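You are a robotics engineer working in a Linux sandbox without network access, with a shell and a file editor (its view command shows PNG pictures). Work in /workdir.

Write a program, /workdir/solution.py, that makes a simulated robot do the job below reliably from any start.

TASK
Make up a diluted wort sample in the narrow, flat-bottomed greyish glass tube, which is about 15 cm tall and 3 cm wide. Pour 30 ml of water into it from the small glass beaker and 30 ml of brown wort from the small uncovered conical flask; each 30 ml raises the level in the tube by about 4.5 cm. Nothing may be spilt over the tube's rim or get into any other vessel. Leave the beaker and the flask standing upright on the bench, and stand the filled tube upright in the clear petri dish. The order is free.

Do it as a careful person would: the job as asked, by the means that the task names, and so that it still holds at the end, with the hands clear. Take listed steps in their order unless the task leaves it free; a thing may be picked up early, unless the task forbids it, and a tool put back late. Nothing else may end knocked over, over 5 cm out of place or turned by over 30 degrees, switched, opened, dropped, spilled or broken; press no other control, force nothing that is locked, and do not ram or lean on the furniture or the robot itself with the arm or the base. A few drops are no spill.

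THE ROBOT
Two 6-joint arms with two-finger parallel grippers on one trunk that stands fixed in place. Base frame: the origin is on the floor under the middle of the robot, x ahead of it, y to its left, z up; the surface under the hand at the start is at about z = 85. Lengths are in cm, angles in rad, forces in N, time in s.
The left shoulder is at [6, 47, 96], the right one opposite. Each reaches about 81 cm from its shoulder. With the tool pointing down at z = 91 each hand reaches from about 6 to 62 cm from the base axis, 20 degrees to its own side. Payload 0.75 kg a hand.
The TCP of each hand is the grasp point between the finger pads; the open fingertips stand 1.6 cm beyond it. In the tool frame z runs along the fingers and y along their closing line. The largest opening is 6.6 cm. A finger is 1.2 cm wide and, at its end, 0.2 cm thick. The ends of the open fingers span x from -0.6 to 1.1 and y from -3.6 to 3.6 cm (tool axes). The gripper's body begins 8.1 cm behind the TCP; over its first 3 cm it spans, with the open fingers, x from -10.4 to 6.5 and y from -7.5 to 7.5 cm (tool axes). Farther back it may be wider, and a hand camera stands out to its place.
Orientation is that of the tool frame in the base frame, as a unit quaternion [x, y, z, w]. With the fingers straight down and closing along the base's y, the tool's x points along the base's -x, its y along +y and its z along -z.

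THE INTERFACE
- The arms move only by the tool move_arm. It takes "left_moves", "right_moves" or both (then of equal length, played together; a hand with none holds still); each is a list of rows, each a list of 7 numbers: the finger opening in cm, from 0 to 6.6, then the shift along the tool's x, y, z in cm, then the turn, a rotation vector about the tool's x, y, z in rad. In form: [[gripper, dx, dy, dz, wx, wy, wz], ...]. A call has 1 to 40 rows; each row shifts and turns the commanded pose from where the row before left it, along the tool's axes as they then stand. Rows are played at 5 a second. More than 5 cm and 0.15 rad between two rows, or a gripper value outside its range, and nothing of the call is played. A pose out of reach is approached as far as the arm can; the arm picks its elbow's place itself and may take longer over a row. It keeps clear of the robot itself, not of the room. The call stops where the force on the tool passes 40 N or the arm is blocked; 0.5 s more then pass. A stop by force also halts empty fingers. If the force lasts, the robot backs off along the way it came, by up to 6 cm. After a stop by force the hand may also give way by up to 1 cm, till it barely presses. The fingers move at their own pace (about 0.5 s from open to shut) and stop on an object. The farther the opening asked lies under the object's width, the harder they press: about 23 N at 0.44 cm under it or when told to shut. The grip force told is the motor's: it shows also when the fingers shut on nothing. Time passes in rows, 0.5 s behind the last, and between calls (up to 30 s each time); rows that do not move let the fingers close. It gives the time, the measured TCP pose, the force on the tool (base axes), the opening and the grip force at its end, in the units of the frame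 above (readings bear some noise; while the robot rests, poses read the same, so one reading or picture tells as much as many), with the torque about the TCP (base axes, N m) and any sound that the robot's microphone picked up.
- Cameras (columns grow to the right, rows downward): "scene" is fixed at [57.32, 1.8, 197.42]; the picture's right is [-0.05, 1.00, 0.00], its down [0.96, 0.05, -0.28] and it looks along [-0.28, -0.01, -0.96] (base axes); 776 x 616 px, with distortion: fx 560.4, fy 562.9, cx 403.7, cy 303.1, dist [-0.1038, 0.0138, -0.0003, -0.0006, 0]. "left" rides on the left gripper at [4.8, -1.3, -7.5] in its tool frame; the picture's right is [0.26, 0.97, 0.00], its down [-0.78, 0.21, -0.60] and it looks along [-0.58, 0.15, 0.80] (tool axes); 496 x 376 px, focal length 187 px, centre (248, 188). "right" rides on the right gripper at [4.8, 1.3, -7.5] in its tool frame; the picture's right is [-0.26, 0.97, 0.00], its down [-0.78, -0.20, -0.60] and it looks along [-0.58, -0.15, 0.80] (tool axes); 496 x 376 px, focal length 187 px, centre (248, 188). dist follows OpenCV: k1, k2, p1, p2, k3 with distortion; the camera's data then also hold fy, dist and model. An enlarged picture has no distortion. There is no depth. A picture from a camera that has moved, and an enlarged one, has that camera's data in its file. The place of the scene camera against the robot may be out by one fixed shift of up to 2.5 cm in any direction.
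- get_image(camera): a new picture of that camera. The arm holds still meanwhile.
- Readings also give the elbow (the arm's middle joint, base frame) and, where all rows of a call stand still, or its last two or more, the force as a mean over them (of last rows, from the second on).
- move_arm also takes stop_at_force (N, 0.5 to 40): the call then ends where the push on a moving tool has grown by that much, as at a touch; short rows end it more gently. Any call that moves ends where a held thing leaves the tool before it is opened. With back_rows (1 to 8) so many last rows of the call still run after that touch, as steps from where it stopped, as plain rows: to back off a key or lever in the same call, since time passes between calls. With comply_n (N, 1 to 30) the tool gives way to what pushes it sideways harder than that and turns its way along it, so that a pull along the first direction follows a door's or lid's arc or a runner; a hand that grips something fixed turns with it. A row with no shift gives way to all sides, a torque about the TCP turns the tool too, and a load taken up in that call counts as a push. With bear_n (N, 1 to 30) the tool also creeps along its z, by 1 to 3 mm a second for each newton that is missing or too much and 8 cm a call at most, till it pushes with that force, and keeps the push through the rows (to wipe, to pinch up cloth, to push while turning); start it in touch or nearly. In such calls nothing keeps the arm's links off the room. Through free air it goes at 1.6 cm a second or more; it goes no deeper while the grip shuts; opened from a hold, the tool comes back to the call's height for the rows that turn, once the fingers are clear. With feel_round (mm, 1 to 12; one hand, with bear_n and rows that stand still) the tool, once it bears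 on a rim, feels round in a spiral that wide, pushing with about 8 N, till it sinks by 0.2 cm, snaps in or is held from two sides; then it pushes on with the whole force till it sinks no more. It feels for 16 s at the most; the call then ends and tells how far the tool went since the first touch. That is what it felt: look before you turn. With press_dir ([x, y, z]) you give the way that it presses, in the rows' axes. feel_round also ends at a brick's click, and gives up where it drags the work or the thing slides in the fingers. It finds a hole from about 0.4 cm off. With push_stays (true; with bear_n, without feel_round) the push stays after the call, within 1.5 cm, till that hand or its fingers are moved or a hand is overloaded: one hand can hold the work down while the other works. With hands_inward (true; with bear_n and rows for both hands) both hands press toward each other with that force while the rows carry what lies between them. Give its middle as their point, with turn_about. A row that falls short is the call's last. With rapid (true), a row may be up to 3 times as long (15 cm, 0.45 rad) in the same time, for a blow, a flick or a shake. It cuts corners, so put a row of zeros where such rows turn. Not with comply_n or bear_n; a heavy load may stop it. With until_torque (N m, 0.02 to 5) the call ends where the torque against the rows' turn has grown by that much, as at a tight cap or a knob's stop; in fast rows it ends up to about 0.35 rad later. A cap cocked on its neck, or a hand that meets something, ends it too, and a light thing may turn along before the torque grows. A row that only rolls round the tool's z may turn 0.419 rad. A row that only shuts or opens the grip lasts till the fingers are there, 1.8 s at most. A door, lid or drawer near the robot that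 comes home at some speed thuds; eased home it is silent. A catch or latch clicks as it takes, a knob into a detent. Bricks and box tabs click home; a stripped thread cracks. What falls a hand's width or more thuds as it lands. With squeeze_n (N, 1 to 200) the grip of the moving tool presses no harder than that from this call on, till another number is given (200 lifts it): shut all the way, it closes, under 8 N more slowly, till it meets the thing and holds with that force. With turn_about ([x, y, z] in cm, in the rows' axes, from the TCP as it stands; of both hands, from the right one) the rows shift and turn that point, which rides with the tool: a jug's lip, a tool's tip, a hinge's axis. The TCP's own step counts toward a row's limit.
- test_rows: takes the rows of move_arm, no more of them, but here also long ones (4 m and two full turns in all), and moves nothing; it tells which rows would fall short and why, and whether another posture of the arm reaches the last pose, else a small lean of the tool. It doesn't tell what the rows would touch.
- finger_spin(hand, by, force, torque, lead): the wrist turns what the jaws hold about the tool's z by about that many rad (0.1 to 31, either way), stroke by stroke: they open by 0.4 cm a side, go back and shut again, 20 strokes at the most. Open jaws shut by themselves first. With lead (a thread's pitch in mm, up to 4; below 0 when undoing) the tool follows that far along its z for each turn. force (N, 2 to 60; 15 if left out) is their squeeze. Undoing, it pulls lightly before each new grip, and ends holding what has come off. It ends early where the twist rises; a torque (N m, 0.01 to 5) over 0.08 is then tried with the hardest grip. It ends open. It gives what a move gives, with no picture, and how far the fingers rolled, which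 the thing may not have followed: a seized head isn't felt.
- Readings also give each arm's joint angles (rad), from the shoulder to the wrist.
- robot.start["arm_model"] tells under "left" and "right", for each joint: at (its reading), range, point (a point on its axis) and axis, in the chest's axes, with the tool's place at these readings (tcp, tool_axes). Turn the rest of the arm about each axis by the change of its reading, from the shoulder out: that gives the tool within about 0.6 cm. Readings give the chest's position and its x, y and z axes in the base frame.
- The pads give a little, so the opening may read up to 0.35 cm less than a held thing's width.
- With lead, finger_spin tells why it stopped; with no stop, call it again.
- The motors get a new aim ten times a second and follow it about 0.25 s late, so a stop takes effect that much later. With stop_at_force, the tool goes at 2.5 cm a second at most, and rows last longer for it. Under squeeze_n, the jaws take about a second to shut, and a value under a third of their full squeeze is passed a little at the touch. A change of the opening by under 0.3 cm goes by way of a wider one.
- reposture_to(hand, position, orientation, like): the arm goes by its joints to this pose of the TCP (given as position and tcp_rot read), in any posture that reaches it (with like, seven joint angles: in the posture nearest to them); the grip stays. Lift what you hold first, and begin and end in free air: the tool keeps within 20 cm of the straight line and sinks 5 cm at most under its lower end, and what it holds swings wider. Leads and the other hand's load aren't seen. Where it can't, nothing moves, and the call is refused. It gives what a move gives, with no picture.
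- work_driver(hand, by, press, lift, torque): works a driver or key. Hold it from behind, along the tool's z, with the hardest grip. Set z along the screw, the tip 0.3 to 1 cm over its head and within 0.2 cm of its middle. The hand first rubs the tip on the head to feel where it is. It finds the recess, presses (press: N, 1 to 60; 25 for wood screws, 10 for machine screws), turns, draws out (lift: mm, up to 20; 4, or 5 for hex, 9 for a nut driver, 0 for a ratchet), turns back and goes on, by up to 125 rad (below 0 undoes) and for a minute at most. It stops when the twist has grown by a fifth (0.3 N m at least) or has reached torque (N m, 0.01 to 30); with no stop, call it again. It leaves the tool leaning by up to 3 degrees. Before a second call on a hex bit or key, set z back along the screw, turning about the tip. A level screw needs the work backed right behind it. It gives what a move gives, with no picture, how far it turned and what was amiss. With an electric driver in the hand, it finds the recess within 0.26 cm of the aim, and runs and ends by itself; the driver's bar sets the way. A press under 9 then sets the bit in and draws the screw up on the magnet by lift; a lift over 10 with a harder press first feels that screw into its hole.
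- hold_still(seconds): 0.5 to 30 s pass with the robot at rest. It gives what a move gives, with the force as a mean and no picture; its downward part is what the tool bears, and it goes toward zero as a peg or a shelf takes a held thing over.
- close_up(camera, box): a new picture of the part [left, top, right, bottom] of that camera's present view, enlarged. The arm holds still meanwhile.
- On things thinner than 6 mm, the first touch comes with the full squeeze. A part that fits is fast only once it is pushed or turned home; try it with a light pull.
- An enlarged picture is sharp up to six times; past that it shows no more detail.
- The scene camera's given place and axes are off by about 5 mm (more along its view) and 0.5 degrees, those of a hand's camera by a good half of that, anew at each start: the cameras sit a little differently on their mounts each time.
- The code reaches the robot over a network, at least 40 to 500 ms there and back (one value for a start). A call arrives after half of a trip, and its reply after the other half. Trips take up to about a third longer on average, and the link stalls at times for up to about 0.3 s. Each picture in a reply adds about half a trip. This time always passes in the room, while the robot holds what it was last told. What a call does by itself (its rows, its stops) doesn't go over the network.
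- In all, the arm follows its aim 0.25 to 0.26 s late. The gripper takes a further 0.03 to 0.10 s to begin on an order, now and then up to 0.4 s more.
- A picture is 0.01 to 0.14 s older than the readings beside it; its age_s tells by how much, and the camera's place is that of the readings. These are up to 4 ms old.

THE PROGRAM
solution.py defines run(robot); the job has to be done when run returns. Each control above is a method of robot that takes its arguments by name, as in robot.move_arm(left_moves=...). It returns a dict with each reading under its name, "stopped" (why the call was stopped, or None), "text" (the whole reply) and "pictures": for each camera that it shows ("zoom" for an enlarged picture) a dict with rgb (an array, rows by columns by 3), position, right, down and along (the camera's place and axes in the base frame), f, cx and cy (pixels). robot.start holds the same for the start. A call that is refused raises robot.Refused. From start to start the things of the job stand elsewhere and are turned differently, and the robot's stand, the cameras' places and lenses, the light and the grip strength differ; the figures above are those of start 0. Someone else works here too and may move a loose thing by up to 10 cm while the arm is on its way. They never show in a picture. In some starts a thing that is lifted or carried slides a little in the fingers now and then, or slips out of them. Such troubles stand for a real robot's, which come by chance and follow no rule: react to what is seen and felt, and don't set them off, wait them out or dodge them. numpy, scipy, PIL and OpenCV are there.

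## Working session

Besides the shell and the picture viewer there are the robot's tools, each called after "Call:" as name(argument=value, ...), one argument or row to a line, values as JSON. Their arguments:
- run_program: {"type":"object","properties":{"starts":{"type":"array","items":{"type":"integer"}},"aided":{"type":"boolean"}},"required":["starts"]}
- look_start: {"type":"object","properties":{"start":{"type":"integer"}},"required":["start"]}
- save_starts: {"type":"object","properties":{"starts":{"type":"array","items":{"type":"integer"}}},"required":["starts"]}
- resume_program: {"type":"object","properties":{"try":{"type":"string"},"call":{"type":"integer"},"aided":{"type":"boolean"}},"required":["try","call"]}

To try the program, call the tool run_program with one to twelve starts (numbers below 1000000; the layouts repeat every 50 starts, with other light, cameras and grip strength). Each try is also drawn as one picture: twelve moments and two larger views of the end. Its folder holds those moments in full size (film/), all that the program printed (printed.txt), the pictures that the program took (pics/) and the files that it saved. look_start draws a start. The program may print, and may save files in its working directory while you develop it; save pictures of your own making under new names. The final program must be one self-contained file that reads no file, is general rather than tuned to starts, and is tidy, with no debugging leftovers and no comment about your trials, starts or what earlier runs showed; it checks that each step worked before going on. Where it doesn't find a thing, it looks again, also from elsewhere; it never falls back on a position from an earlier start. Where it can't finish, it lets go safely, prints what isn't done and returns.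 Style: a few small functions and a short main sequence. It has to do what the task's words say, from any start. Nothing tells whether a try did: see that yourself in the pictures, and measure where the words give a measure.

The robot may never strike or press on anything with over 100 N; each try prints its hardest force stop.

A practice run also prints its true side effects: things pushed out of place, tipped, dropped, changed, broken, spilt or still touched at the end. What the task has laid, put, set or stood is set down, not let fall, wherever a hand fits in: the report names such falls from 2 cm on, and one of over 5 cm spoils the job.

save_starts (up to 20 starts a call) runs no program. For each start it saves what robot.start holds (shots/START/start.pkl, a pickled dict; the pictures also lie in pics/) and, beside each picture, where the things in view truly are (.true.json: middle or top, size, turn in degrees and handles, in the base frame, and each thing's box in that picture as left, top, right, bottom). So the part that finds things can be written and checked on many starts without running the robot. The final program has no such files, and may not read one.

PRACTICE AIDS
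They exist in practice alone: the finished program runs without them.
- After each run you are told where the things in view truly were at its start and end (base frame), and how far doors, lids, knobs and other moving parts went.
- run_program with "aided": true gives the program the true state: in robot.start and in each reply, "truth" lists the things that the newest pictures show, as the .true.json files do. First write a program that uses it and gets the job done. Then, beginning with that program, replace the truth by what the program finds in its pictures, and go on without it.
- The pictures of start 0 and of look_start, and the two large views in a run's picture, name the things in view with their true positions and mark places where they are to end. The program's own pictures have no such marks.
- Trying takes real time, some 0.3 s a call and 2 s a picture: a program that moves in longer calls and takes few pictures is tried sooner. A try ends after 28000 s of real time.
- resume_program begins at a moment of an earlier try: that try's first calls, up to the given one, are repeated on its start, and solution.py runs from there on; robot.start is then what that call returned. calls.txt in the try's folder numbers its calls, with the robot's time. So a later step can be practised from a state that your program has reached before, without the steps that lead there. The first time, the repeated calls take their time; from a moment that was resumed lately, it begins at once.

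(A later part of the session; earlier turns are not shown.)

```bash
                beside = norm((centres - glass.foot)[..., :2], axis=-1) - np.interp(z - BENCH, height, radius)
                gap = np.minimum(gap, np.maximum(beside, z - BENCH - glass.height))
        return (gap - radii).min(-1)


# ---------------------------------------------------------------- calibration

TIPS = np.array([[0.35, 3.5, 0.8], [0.35, -3.5, 0.8]])


def showing_poses(lab, arm):
    """Poses as unlike each other as can be that show the fingertips against the bare bench."""
    wide = lab.wide["scene"]
    x, y, z, yaw, pitch, roll = rng.uniform((30, -10, 112, -1, -0.3, -1), (50, 28, 135, 1, 0.8, 1), (6000, 6)).T
    y = y * arm.side
    tools = pose(vec(x, y, z), arm.bearing((x, y)) + yaw, pi / 2 + pitch, roll)
    hand, tips = placed(tools, HAND), placed(tools, TIPS)
    tools = tools[(arm.ease(tools) > 1) & ((hand[..., 2] - HAND[:, 3]).min(1) > CLUTTER_TOP + 4)
                  & (wide.read(lab.room, tips).min(1) > 3) & (sight_gap(wide.eye, tips, hand[:, 6:], HAND[6:, 3]) > 1.5)]
    postures = arm.joints(tools) * (2, 3, 2, 0.6, 1.5, 0.3)
    novelty = norm(postures - postures.mean(0), axis=1) + 9
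    for _ in range(min(16, len(tools))):
        i = novelty.argmax()
        novelty = np.minimum(novelty, norm(postures - postures[i], axis=1))
        yield tools[i]


def calibrate(lab):
    """Fit the offsets of all joints and the scene camera's true place to pictures of the fingertips."""
    eye = lab.look("scene").eye
    lab.map_clutter([])
    sightings = []
    for arm in lab.arms:
        found = []
        for tool in showing_poses(lab, arm):
            arm.swing(tool)
            picture = lab.zoom("scene", arm.tool[:3, 3], 9)
            pixels = find_fingertips(picture, arm.tool, TIPS)
            if pixels is not None:
                found.append((arm, arm.joints(arm.reading), picture, pixels))
            if len(found) == 8:
                break
        arm.park()
        if len(found) < 5:
            raise Mishap(f"the {arm.name} fingertips were not seen")
        sightings += found

    def misfit(x):
        errors = [x / np.r_[[1.3] * 3, [0.006] * 3, [0.02, 0.02, 0.02, 0.05, 0.05, 0.05] * 2]]
        for arm, q, picture, pixels in sightings:
            offsets = x[6:].reshape(2, 6)[lab.arms.index(arm)]
            tips = placed(inv(nudge(x[:6], eye)) @ arm.forward(q + offsets), TIPS)
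            error = (picture.pixels(tips) - pixels) / picture.scale(tips[0]) / 0.07
            errors += [error.real, error.imag]
        return np.concatenate(errors)

    x = least_squares(misfit, np.zeros(18), loss="soft_l1", f_scale=2).x
    log("calib", x[:3], np.degrees(x[3:]), (0.07 * misfit(x)[18:]).std().round(3))
    lab.scene_correction = nudge(x[:6], eye)
    lab.arms[0].offsets, lab.arms[1].offsets = x[6:].reshape(2, 6)


# ---------------------------------------------------------------- planning

def standing(glass, foot, heading, lift=0):
    """Stance of an upright vessel on or over the bench."""
    return vec(*np.moveaxis(foot + polar(glass.lip, heading, glass.height + lift), -1, 0), heading, 0)


def pouring(tube, glass, heading):
    """Stances that bring a vessel from upright, behind the tube, to the end of a pour."""
    return [vec(*np.moveaxis(tube.foot + polar(-back, heading, tube.height + rise), -1, 0), heading, tilt)
            for back, rise, tilt in ((6, glass.height + 1, 0), (3, 6, 0.6 * glass.onset),
                                     (0.2, glass.fall + 1.2, glass.onset - 0.27), (0.2, glass.fall, glass.onset + 0.2))]


def body_pose(glass):
    """Pose of a vessel's foot in the frame of its lip."""
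    return pose((-glass.lip, 0, -glass.height))


def grasp_pose(glass, yaw, pitch):
    """Pose of the tool in the frame of the lip."""
    return body_pose(glass) @ pose((-glass.grip_at[0], 0, glass.grip_at[1]), yaw, pi / 2 + pitch)


def plan(lab, glass, ending):
    """Choose arm, grasp and route to take up a vessel and bring it to the stances ending(heading, lift)."""
    shell = placed(body_pose(glass), np.concatenate([circle(r, h, 6) for r, h in glass.profile[::len(glass.profile) - 1]]))

    def build(arm, x):
        pitch, start, end, lift, end_lift = x.T
        yaw = arm.side * pi / 2
        start = arm.bearing(glass.foot) + start - yaw
        end = arm.bearing(ending(0, 0)[-1]) + end - yaw
        route = [standing(glass, glass.foot, start), standing(glass, glass.foot, start, lift)] + ending(end, end_lift)
        return grasp_pose(glass, yaw, pitch), np.array(route)

    def merit(arm, x):
        grasp, route = build(arm, x)
        lips = lip_pose(np.concatenate([np.linspace(a, b, 9 if i == 1 else 4)
                                        for i, (a, b) in enumerate(zip(route, route[1:]))]))
        tools = lips @ grasp
        at_tube = (np.arange(len(lips)) > 16)[:, None]
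        hand = np.where(at_tube, 9, lab.clearance(placed(tools, HAND), HAND[:, 3], [glass]))
        load = lab.clearance(placed(lips, shell), 0, [glass, lab.dish, lab.tube])
        load[:13] = np.minimum(load[:13], lab.clearance(placed(lips[:13], shell), 0, [glass, lab.dish]))
        margins = np.array([arm.ease(tools).min(0), hand.min(0) / 2.5 + 0.2, load[3:].min(0) / 2 + 0.2])
        if glass.spout is not None:
            off = abs(wrap(route[0, :, 3] - glass.spout))
            margins = np.r_[margins, [np.minimum(off - 0.6, pi - 0.3 - off) / 0.35]]
        wishes = 0.01 * (x[:, 3] + x[:, 4] - 2 * LIFT) - 0.04 * abs(x[:, 1] - x[:, 2]) - 0.2 * abs(x[:, 0] - np.mean(glass.pitch))
        return np.minimum(margins, 1).min(0) + 0.1 * np.minimum(margins, 2).mean(0) + wishes

    options = [(arm, *maximise(lambda x: merit(arm, x), (glass.pitch[0], -1.5, -1.2, 6, 6),
                               (glass.pitch[1], 1.5, 1.2, LIFT, LIFT))) for arm in lab.arms]
    arm, x, score = max(options, key=lambda option: option[2])
    log("plan", glass.name, [(a.name, v, round(s, 2)) for a, v, s in options])
    if score < 0:
        raise Mishap(f"there is no free way to handle the {glass.name}")
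    return Carrier(lab, arm, glass, *build(arm, x))


def pouring_place(lab):
    """A free place for the tube that both arms reach; its present one if that is about as good."""
    def merit(feet):
        margins = [(lab.wide["scene"].read(lab.room, feet) - 3) / 3,
                   (lab.clearance(feet[:, None], 0, [lab.tube, lab.dish]) - 4) / 6,
                   (norm(feet - lab.dish.foot, axis=1) - 7) / 3]
        margins += [(76 - norm((feet - arm.shoulder)[:, :2], axis=1)) / 9 for arm in lab.arms]
        return np.minimum(np.min(margins, 0), 1) - 0.005 * norm(feet - (38, 0, BENCH), axis=1)

    foot, score = maximise(merit, (30, -20, BENCH), (55, 20, BENCH))
    log("station", foot, score, merit(lab.tube.foot[None]))
    return lab.tube.foot if merit(lab.tube.foot[None])[0] > score - 0.2 else foot


def watching_pose(lab, arm, pourer):
    """A pose of the free hand whose camera sees the whole tube and the pouring lip from the side."""
    foot, heading = lab.tube.foot, pourer.route[-1][3]
    busy = placed(lip_pose(pourer.route[2:]) @ pourer.grasp, HAND).reshape(-1, 3)
    radii = np.tile(HAND[:, 3], len(pourer.route) - 2)

    def build(x):
        azimuth, distance, height, pitch = x.T
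        lens = foot + polar(distance, heading + azimuth, height)
        return pose(lens, heading + azimuth + pi - 0.2 * arm.side, pi / 2 + pitch) @ pose(-arm.lens)

    def merit(x):
        tools = build(x)
        hand, lens = placed(tools, HAND), placed(tools, arm.lens[None])
        apart = (norm(hand[:, :, None] - busy, axis=-1) - HAND[:, 3:] - radii).min((1, 2))
        sight = sight_gap(lens, foot + np.outer((0, 8, 15), UP), busy[-2 * len(HAND):], radii[-2 * len(HAND):])
        ray = foot + (lens - foot) * np.linspace(0.15, 0.6, 8)[:, None]
        margins = [arm.ease(tools), (apart - 2) / 4, sight + 1.5, lab.clearance(hand, HAND[:, 3]) / 3,
                   lab.clearance(ray, 0, [lab.tube, lab.dish]) / 2.5]
        return np.minimum(np.min(margins, 0), 1) - norm((abs(x) - (1.0, 21, 30, 1.0)) * (0.6, 0.04, 0.04, 1), axis=1)

    x, score = maximise(merit, (-2, 18, 26, 0.8), (2, 28, 34, 1.15))
    log("watch", x, round(score, 2))
    if arm.ease(build(x)) < 0:
        raise Mishap("the free hand cannot watch the tube")
    return build(x)


# ---------------------------------------------------------------- handling

class Carrier:
    """An arm that takes a vessel along a route. Used in a with block, at whose end the vessel
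    stands on the bench again and the arm is parked, whatever has happened."""

    def __init__(self, lab, arm, glass, grasp, route):
        self.lab, self.arm, self.glass, self.grasp, self.route = lab, arm, glass, grasp, route
        self.stance, self.passed, self.holding = route[1], 1, False

    def move(self, stance, speed=10):
        change = stance - self.stance
        seconds = max(norm(change[:3]) / speed, norm(change[3:]) / 0.3)
        way, self.stance = blend(self.stance, stance, int(5 * seconds) + 2), stance
        try:
            self.arm.play(self.arm.joints(lip_pose(way) @ self.grasp))
        except Mishap:
            lip = self.arm.tool @ inv(self.grasp)
            self.stance = way[norm(lip_pose(way) - lip, axis=(1, 2)).argmin()]
            raise
        finally:
            lost = self.holding and self.arm.width < 0.25 * self.glass.grip_width
            self.holding &= not lost
        if lost:
            raise Mishap(f"the {self.glass.name} slipped from the fingers")

    def go(self, index):
        """Along the route, forward or back, to the stance of that index."""
        while self.passed != index:
            following = self.passed + np.sign(index - self.passed)
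            self.move(self.route[following])
            self.passed = following

    def hover(self, stance, height):
        self.move(stance + (0, 0, height, 0, 0))
        self.arm.settle()

    def take(self):
        arm, glass = self.arm, self.glass
        arm.swing(lip_pose(self.stance) @ self.grasp)
        self.hover(self.route[0], 5)
        planned = glass.foot
        if not self.lab.confirm(glass, planned):
            raise Mishap(f"the {glass.name} has been moved")
        self.route[:2, :3] += glass.foot - planned
        self.hover(self.route[0], 4)
        self.move(self.route[0], 4)
        arm.settle()
        mark("before grip", self)
        arm.set_jaws(0, squeeze_n=6)
        arm.set_jaws(0, squeeze_n=200)
        mark("gripped", self)
        if not -0.65 < arm.width - glass.grip_width < 0.8:
            raise Mishap(f"the grip on the {glass.name} missed")
        self.holding = True
        self.move(self.route[1], 7)
        mark("lifted", self)

    def set_down(self, stance):
        self.hover(stance, 2.5)
        self.move(stance, 2)
        self.arm.settle()
        self.move(stance - (0, 0, 0.4, 0, 0), 2)
        mark("down", self)
        self.holding = False
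        self.arm.set_jaws(self.arm.width + 0.6, self.arm.width + 1.5, 6.6)
        mark("released", self)

    def __enter__(self):
        return self

    def __exit__(self, *error):
        if self.holding:
            self.move(self.route[self.passed])
            self.go(1)
            self.set_down(self.route[0])
        self.arm.set_jaws(6.6)
        self.move(self.route[self.passed])
        self.arm.park()


def fit_held(carrier, pictures):
    """Measure how the vessel sits in the hand, and correct the grasp by it."""
    glass = carrier.glass
    body = carrier.arm.tool @ inv(carrier.grasp) @ body_pose(glass)
    rim = glass.height * UP

    def match(x):
        T = body @ nudge(x, rim)
        return np.mean([agreement(p, contours(glass.rings[-1:], glass.profile, T[:, :3, 3], T[:, :3, 2], p.eye, 48), 2.0)
                        for p in pictures], 0)

    reach = np.array([1.0, 1.0, 1.0, 0.12, 0.12, 0])
    x, score = maximise(match, -reach, reach, 4000)
    log("held", x[:3], np.degrees(x[3:5]), round(score, 2))
    mark("held", carrier, body=body, eyes=[(p.eye, p.axes) for p in pictures])


def stand_tube(lab, place, marker=None):
    """Stand the tube at a place on the bench; marker is a thing that has to be there still."""
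    if norm(place - lab.tube.foot) < 1:
        return
    with plan(lab, lab.tube, lambda heading, lift: [standing(lab.tube, place, heading, h) for h in (lift, 0)]) as hand:
        hand.take()
        hand.go(2)
        if marker and not lab.confirm(marker, place):
            raise Mishap(f"the {marker.name} has been moved")
        hand.set_down(hand.route[3])
    lab.survey()


def pour(lab, glass, target):
    """Pour from a vessel till the liquid in the tube stands at the target height."""
    stand_tube(lab, pouring_place(lab))
    tube = lab.tube
    with plan(lab, glass, lambda heading, lift: pouring(tube, glass, heading)) as hand:
        watcher, = (arm for arm in lab.arms if arm is not hand.arm)
        view = watching_pose(lab, watcher, hand)
        hand.take()
        hand.go(2)
        watcher.swing(view)
        try:
            lab.look(watcher.name)
            picture = lab.zoom(watcher.name, tube.foot + 12 * UP, 12)
            seen, score = maximise(lambda feet: standing_match(picture, tube, feet, 2.0), tube.foot - 1.5, tube.foot + 1.5, 4000)
            log("tube from hand", seen - tube.foot, round(score, 2))

            def side_view():
                picture = lab.zoom(watcher.name, tube.foot + 12 * UP, 12)
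                picture.eye += tube.foot - seen
                return picture

            hand.go(4)
            hand.arm.settle()
            fit_held(hand, [side_view(), lab.zoom("scene", tube.foot + 17 * UP, 10)])
            stance, level = np.r_[hand.route[5, :4], hand.stance[4]], 0
            for i in range(90):
                before, level = level, liquid_level(side_view(), tube.foot)
                mark("level %.2f" % level, hand)
                if level > target - 0.3 or stance[4] > glass.onset + 0.25:
                    break
                if stance[4] < glass.onset - 0.1:
                    stance = stance + (0, 0, 0, 0, 0.035)
                elif level - before < 0.25:
                    stance = stance + (0, 0, 0, 0, glass.step)
                hand.arm.correct()
                hand.move(stance, 3)
                if i == 4:
                    fit_held(hand, [side_view(), lab.zoom("scene", tube.foot + 17 * UP, 10)])
            hand.move(hand.route[4])
            mark("final level %.2f" % liquid_level(side_view(), tube.foot), hand)
        finally:
            watcher.park()
    lab.survey()


def log(*a): pass
def mark(*a, **k): pass


def run(robot):
    lab = Lab(robot)
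    for arm in lab.arms:
        arm.park()
    calibrate(lab)
    lab.survey()
    for step in (lambda: pour(lab, lab.flask, PORTION), lambda: pour(lab, lab.beaker, 2 * PORTION),
                 lambda: stand_tube(lab, lab.dish.foot, lab.dish)):
        for attempt in range(3):
            try:
                step()
                break
            except Mishap as why:
                print(why)
                lab.survey()
E
cat > off.py <<'E'
"""offline: planner on the saved starts, with true places"""
import sys,time,numpy as np,cv2,cam,main as M
from rec import NAMES,sheet
class Fake:
    def __init__(s,d): s.start=d
    def get_image(s,camera): return s.start
def setup(s):
    d,t=cam.load(s); lab=M.Lab(Fake(d)); w=lab.look('scene')
    for g in lab.things:
        x=[a for a in t if a['name']==NAMES[g.name]][0]; g.foot=np.r_[x['centre'][:2],85.]
        if g.name=='beaker': g.spout=np.radians(x['yaw']+180)
    f,_=M.maximise(lambda F:M.standing_match(w,lab.tube,F,1.),lab.tube.foot-(3,3,0),lab.tube.foot+(3,3,0))
    lab.scene_correction=M.pose(lab.tube.foot-f); lab.look('scene'); lab.map_clutter(lab.things); return lab
if __name__=='__main__':
  for s in map(int,sys.argv[1:]):
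    lab=setup(s); o=[]
    def log(k,*a):
        if k=='plan':
            b=max(a[1],key=lambda v:v[2]); o.append(f'{a[0][0]} {b[0][0]} {b[1].round(1)} {b[2]}')
        elif k=='station': o.append(f'S {a[0][:2].round()} {a[1]:.2f}')
        else: o.append(f'w {a[0][0]:.1f} {a[1]}')
    M.log=log; t0=time.time()
    try:
        for g in (lab.flask,lab.beaker,None):
            P=M.pouring_place(lab) if g else lab.dish.foot
            if g is lab.beaker: o.pop()
            if P is not lab.tube.foot:
                M.plan(lab,lab.tube,lambda h,l:[M.standing(lab.tube,P,h,z) for z in (l,0)]); lab.tube.foot=P
            if g:
                c=M.plan(lab,g,lambda h,l:M.pouring(lab.tube,g,h)); M.watching_pose(lab,[a for a in lab.arms if a is not c.arm][0],c)
    except M.Mishap as e: o.append('FAIL')
    print(s,' | '.join(' '.join(x.split()) for x in o),round(time.time()-t0),flush=True)
E
export OMP_NUM_THREADS=1 OPENBLAS_NUM_THREADS=1; (python off.py $(seq 0 19) > o1.txt 2>&1 &  python off.py $(seq 20 39) > o2.txt 2>&1; wait); cat o1.txt o2.txt
```

```text
0 S [46. -6.] 0.95 | t r [ 0.5 -0.4 -0.5 13.7 16.4] 1.11 | f l [ 0.3 0.6 0.5 17. 17. ] 1.13 | w 0.6 0.72 | b l [ 0.8 -0.4 0.2 16.9 17. ] 1.12 | w 0.9 0.91 | t r [ 0.6 0.6 0.6 17. 17. ] 1.2 5
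1 S [47. 4.] 0.95 | t r [ 0.4 0.4 0.6 16.8 16.3] 1.08 | f l [ 0.2 0.7 0.9 17. 17. ] 0.7 | w -0.5 0.63 | b r [ 0.8 1.4 -0.3 8.4 16. ] 0.94 | w -0.7 0.65 | t r [ 0.3 0.6 0.3 17. 11.4] 1.02 6
2 S [ 39. -10.] 0.95 | t l [ 0.5 0.4 0.4 16.9 15.6] 1.13 | f l [ 0.2 1.4 0.7 16.8 13.2] 0.58 | w 0.9 0.91 | b l [ 0.8 -0.3 0.2 17. 17. ] 1.12 | w 1.0 0.99 | t r [ 0.5 0.4 0.3 17. 12.4] 1.09 7
3 S [38. 2.] 0.99 | t l [ 0.6 0.9 0.9 17. 17. ] 1.2 | f l [ 0.3 0.7 0.7 17. 17. ] 1.13 | w 0.6 0.73 | b r [ 0.9 -0.6 -0.4 17. 17. ] 1.19 | w -1.0 0.93 | t l [ 0.6 0.4 0.4 17. 16.9] 1.16 5
4 S [36. 2.] 0.99 | t l [ 0.6 0.8 0.8 17. 17. ] 1.2 | f l [ 0.3 0.8 0.8 17. 17. ] 1.13 | w 0.6 0.76 | b r [ 0.9 0.4 0.1 17. 17. ] 1.19 | w -1.0 0.95 | t r [ 0.6 0.4 0.4 16.9 16.5] 1.16 7
5 S [54. 2.] 0.70 | t l [ 0.6 -0.3 -0.2 17. 17. ] -0.17 | FAIL 1
6 S [47. -1.] 0.95 | t r [ 0.5 0.3 0.4 17. 16.9] 1.12 | f l [ 0.3 0.8 0.8 17. 17. ] 1.12 | w -0.5 0.6 | b r [ 0.9 -0.6 -0.2 16.9 17. ] 1.17 | w -0.7 0.71 | t r [ 0.6 0.4 0.3 16.9 14.6] 1.12 5
7 S [38. 7.] 0.96 | t l [ 0.6 0.8 0.8 17. 17. ] 1.18 | f l [ 0.3 0.9 0.9 17. 17. ] 1.13 | w -0.4 0.6 | b r [ 0.8 -0.9 -0.2 17. 17. ] 1.17 | w -1.0 0.96 | t r [ 0.2 -0.9 -0.3 16.7 10. ] 0.99 5
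8 S [40. 2.] 0.99 | t l [ 0.6 0.8 0.8 17. 17. ] 1.2 | f l [ 0.3 0.8 0.8 17. 17. ] 1.13 | w -0.4 0.6 | b r [ 0.9 -1.4 -0.4 17. 17. ] 1.13 | w -0.9 0.89 | t r [ 0.5 -0.4 -0.4 17. 17. ] 1.12 5
9 S [39. 5.] 0.98 | t l [ 0.5 0.7 0.7 16.8 17. ] 1.14 | f l [ 0.3 0.9 0.9 17. 17. ] 1.13 | w 0.3 0.54 | b r [ 0.9 -0.6 -0.3 17. 17. ] 1.18 | w -1.1 0.95 | t r [ 0.6 -0.5 -0.5 17. 17. ] 1.18 6
10 S [40. -3.] 0.98 | t l [ 0.6 0.6 0.6 17. 17. ] 1.19 | f l [ 0.3 0.7 0.7 17. 17. ] 1.13 | w 0.7 0.78 | b l [ 0.9 0.3 0.3 17. 17. ] 1.19 | w 1.0 0.95 | t l [ 0.2 0.4 0.6 16.7 6. ] 0.23 6
11 S [40. 9.] 0.95 | t l [ 0.6 0.7 0.7 17. 17. ] 1.2 | f l [ 0.3 1. 1. 17. 17. ] 1.13 | w -0.4 0.48 | b r [ 0.8 0.4 -0.2 17. 17. ] 1.15 | w -1.0 0.98 | t r [ 0.2 -0.7 -0.3 17. 13.5] 1.03 6
12 S [43. 8.] 0.95 | t l [ 0.6 0.8 0.8 17. 17. ] 1.19 | f l [ 0.3 1. 1.1 17. 17. ] 1.13 | w -0.4 0.59 | b r [ 0.8 -0.6 -0.2 16.5 16.7] 1.14 | w -1.0 0.99 | t l [ 0.3 0.4 0.3 16.8 12.7] 1.04 5
13 S [40. 5.] 0.97 | f l [ 0.3 0.6 0.6 16.5 17. ] 1.12 | w -0.4 0.6 | b r [ 0.8 -0.9 -0.2 12.3 16.7] 0.99 | w -0.8 0.87 | t r [ 0.6 0.5 0.5 14.8 17. ] 1.14 4
14 S [38. 0.] 1.00 | t l [ 0.6 0.7 0.7 17. 17. ] 1.2 | f l [ 0.3 0.9 0.9 17. 17. ] 1.13 | w 0.5 0.68 | b r [ 0.8 -0.2 -0.2 12.7 17. ] 1.11 | w -1.0 1.0 | t r [ 0.6 -0.5 -0.5 17. 16.9] 1.2 5
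15 S [35. 2.] 0.98 | t l [ 0.6 1. 0.9 17. 17. ] 1.2 | f l [ 0.3 1.1 1.1 17. 17. ] 1.13 | w 0.4 0.61 | b r [ 0.9 -0.5 -0.5 17. 17. ] 1.2 | w -1.0 0.95 | t r [ 0.3 0.5 0.3 13.5 15.1] 1.01 5
16 S [38. 1.] 1.00 | t l [ 0.6 0.6 0.6 17. 17. ] 1.2 | f l [ 0.3 0.9 0.9 17. 17. ] 1.13 | w -0.4 0.6 | b l [ 0.9 -0.8 -0.2 17. 17. ] 1.18 | w 1.0 0.93 | t l [ 0.6 0.8 0.8 16.8 17. ] 1.19 4
17 S [37. -5.] 0.97 | t l [ 0.6 0.6 0.5 17. 16.3] 1.15 | f l [ 0.3 0.7 0.5 16.7 16.6] 1.09 | w 1.0 0.98 | b l [ 0.9 0.6 0.3 17. 17. ] 1.19 | w 1.0 0.95 | t r [ 0.6 -0.8 -0.8 17. 17. ] 1.2 4
18 S [43. 7.] 0.96 | t l [ 0.7 0.4 0.7 12.8 17. ] 1.05 | f l [ 0.3 1. 1. 17. 17. ] 1.13 | w -0.4 0.59 | b r [ 0.8 0.5 -0.2 15.9 17. ] 1.13 | w -1.0 0.99 | t r [ 0.6 -0.3 -0.4 14.2 17. ] 1.11 5
19 S [38. 0.] 1.00 | t r [ 0.4 -0.4 -0.4 15.8 16.9] 1.09 | f l [ 0.3 0.8 0.8 17. 17. ] 1.13 | w 0.6 0.75 | b r [ 0.9 -0.5 -0.5 17. 17. ] 1.2 | w -0.8 0.86 | t r [ 0.3 0.3 0.3 17. 15.6] 1.07 4
20 S [40. 10.] 0.95 | f l [ 0.3 0.7 0.7 17. 17. ] 1.13 | w -0.5 0.6 | b l [ 0.9 0.8 -0.2 17. 17. ] 1.11 | w 1.0 0.93 | t r [ 0.4 -0.4 -0.4 16. 14.7] 1.09 4
21 S [36. 10.] 0.95 | f l [ 0.3 0.8 0.8 17. 17. ] 1.13 | w -0.5 0.6 | b r [ 0.9 0.6 -0.2 17. 17. ] 1.17 | w -1.1 0.94 | t r [ 0.5 -0.5 -0.5 16.7 16.8] 1.17 4
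22 S [ 35. -12.] 0.94 | t l [ 0.5 0.4 0.4 17. 16.8] 1.15 | f l [ 0.2 0.8 0.8 16.7 12.4] 1.04 | w 0.9 0.91 | b l [ 0.8 0.4 0.2 16. 16.9] 1.15 | w 1.0 0.99 | t r [ 0.5 -0.4 -0.4 17. 15.6] 1.16 6
23 S [39. -2.] 0.99 | t l [ 0.6 0.8 0.7 17. 17. ] 1.18 | f l [ 0.3 0.8 0.8 17. 17. ] 1.13 | w 0.6 0.75 | b l [ 0.9 0.7 0.4 17. 17. ] 1.19 | w 1.0 0.92 | t l [ 0.2 0.9 0.7 17. 9.2] 0.53 6
24 S [38. 0.] 1.00 | t r [ 0.5 0. -0.4 6. 16.4] 0.66 | f l [ 0.3 0.6 0.6 17. 17. ] 1.13 | w 0.7 0.83 | b r [ 0.9 -1.2 -0.5 17. 17. ] 1.17 | w -0.5 0.65 | t r [ 0.6 -0.6 -0.6 17. 17. ] 1.16 7
25 S [37. 1.] 0.99 | t l [ 0.6 1.1 0.9 16.9 17. ] 1.17 | f l [ 0.3 1. 1. 17. 17. ] 1.13 | w -0.5 0.6 | b r [ 0.9 -0.6 -0.5 17. 17. ] 1.19 | w -0.9 0.86 | t l [ 0.6 0.4 0.4 17. 16.9] 1.18 6
26 S [41. 3.] 0.98 | f l [ 0.2 1.5 0.4 15. 14.1] 0.43 | w 0.5 0.66 | b r [ 0.8 1.5 -0.2 15.7 17. ] 1.05 | w -1.0 0.96 | t r [ 0.6 0.4 1.1 15.8 15.6] 1.11 4
27 S [ 39. -11.] 0.91 | t l [ 0.5 1. 0.3 17. 17. ] 1.11 | f l [ 0.2 0.9 0.8 17. 15.8] 1.04 | w 0.7 0.82 | b r [ 0.9 0.4 0.2 11.2 17. ] 1.1 | w -1.0 0.93 | t r [ 0.6 -0.5 -0.4 17. 16.5] 1.18 5
28 S [38. 0.] 1.00 | t l [ 0.6 0.8 -0.6 16.1 16.4] 1.06 | f l [ 0.2 1.5 0.3 16.7 15. ] 0.76 | w 1.0 0.97 | b r [ 0.9 1.2 0.1 16.9 17. ] 1.15 | w -1.0 0.95 | t r [ 0.3 0.9 0.3 16.9 6.7] 0.96 5
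29 S [46. 4.] 0.77 | t l [ 0.5 0.9 0.9 17. 14.8] 1.13 | f l [ 0.3 0.7 0.7 17. 17. ] 1.13 | w 0.2 0.49 | b r [ 0.8 -0.6 -0.2 17. 16.8] 1.15 | w -0.9 0.88 | t r [ 0.6 -0.2 -0.2 16.8 7.7] 1.03 6
30 S [38. -0.] 1.00 | t l [ 0.6 0.7 0.7 17. 17. ] 1.2 | f l [ 0.3 1.1 0.9 15.8 16.3] 0.92 | w 0.4 0.64 | b l [ 0.9 0.7 0.5 17. 17. ] 1.19 | w 0.8 0.84 | t r [ 0.6 -0.6 -0.5 17. 17. ] 1.2 6
31 S [ 40. -10.] 0.95 | t l [ 0.5 0.4 0.4 15.2 15. ] 1.08 | f l [ 0.3 0.6 0.6 17. 17. ] 1.12 | w 0.9 0.93 | b l [ 0.8 1. 0.2 16.8 12.8] 1.08 | w 1.0 0.99 | t r [ 0.3 -0.4 -0.4 17. 10. ] 1.04 6
32 S [37. 2.] 0.99 | t l [ 0.6 0.7 0.7 17. 17. ] 1.2 | f l [ 0.3 1.1 1.1 17. 17. ] 1.13 | w -0.5 0.61 | b r [ 0.9 0.5 0.1 17. 17. ] 1.18 | w -1.0 0.95 | t l [ 0.2 0.7 0.7 14. 6.8] 0.93 5
33 S [40. 7.] 0.97 | t l [ 0.6 0.6 0.6 17. 17. ] 1.2 | f l [ 0.3 0.7 0.7 17. 17. ] 1.13 | w 0.4 0.59 | b r [ 0.9 0.4 -0.2 17. 17. ] 1.17 | w -1.0 0.94 | t r [ 0.5 -0.5 -0.3 17. 16.6] 1.13 5
34 S [43. -8.] 0.95 | t l [ 0.6 -1.2 -0.5 17. 9.5] 1.01 | f l [ 0.2 1.2 0.3 15.4 14.6] 0.68 | w 1.0 0.97 | b l [ 0.8 -1. 0.2 15.9 17. ] 1.09 | w 1.0 0.99 | t l [ 0.2 0.3 0.5 13.6 8.9] 0.24 5
35 S [38. -0.] 1.00 | f l [ 0.3 1. 1. 17. 17. ] 1.13 | w -0.4 0.6 | b r [ 0.8 -0.5 -0.2 16.6 14.4] 1.11 | w -1.0 0.99 | t r [ 0.5 -0.3 -0.4 16.6 17. ] 1.14 4
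36 S [38. 0.] 1.00 | f l [ 0.3 0.8 0.8 17. 17. ] 1.13 | w -0.4 0.6 | b r [ 0.8 -0.8 -0.2 16.3 14.7] 0.75 | w -1.0 1.0 | t l [ 0.2 0.6 0.7 11.3 6. ] 0.45 4
37 S [39. -8.] 0.96 | t l [ 0.6 0.4 0.3 17. 16.9] 1.15 | f l [ 0.2 1.3 0.8 15.8 17. ] 1.06 | w 0.7 0.84 | b l [ 0.8 0.6 0.2 15.9 17. ] 1.16 | w 1.0 0.98 | t r [ 0.6 0.7 0.7 16.9 17. ] 1.19 5
38 S [46. 2.] 0.96 | t r [ 0.4 0.6 0.6 14.1 17. ] 1.08 | f l [ 0.3 0.5 0.7 16.5 15.4] 0.59 | w -0.4 0.56 | b r [ 0.8 0.8 -0.3 17. 17. ] 1.09 | w -0.7 0.81 | t r [ 0.6 0.3 0.2 17. 9.1] 1.07 5
39 S [39. 9.] 0.95 | t l [ 0.6 0.8 0.8 17. 17. ] 1.2 | f l [ 0.3 1. 1.1 17. 17. ] 1.13 | w -0.4 0.45 | b r [ 0.8 0.3 -0.2 16.9 16.3] 1.14 | w -1.0 0.98 | t r [ 0.6 -0.4 -0.4 16.7 17. ] 1.15 5
```

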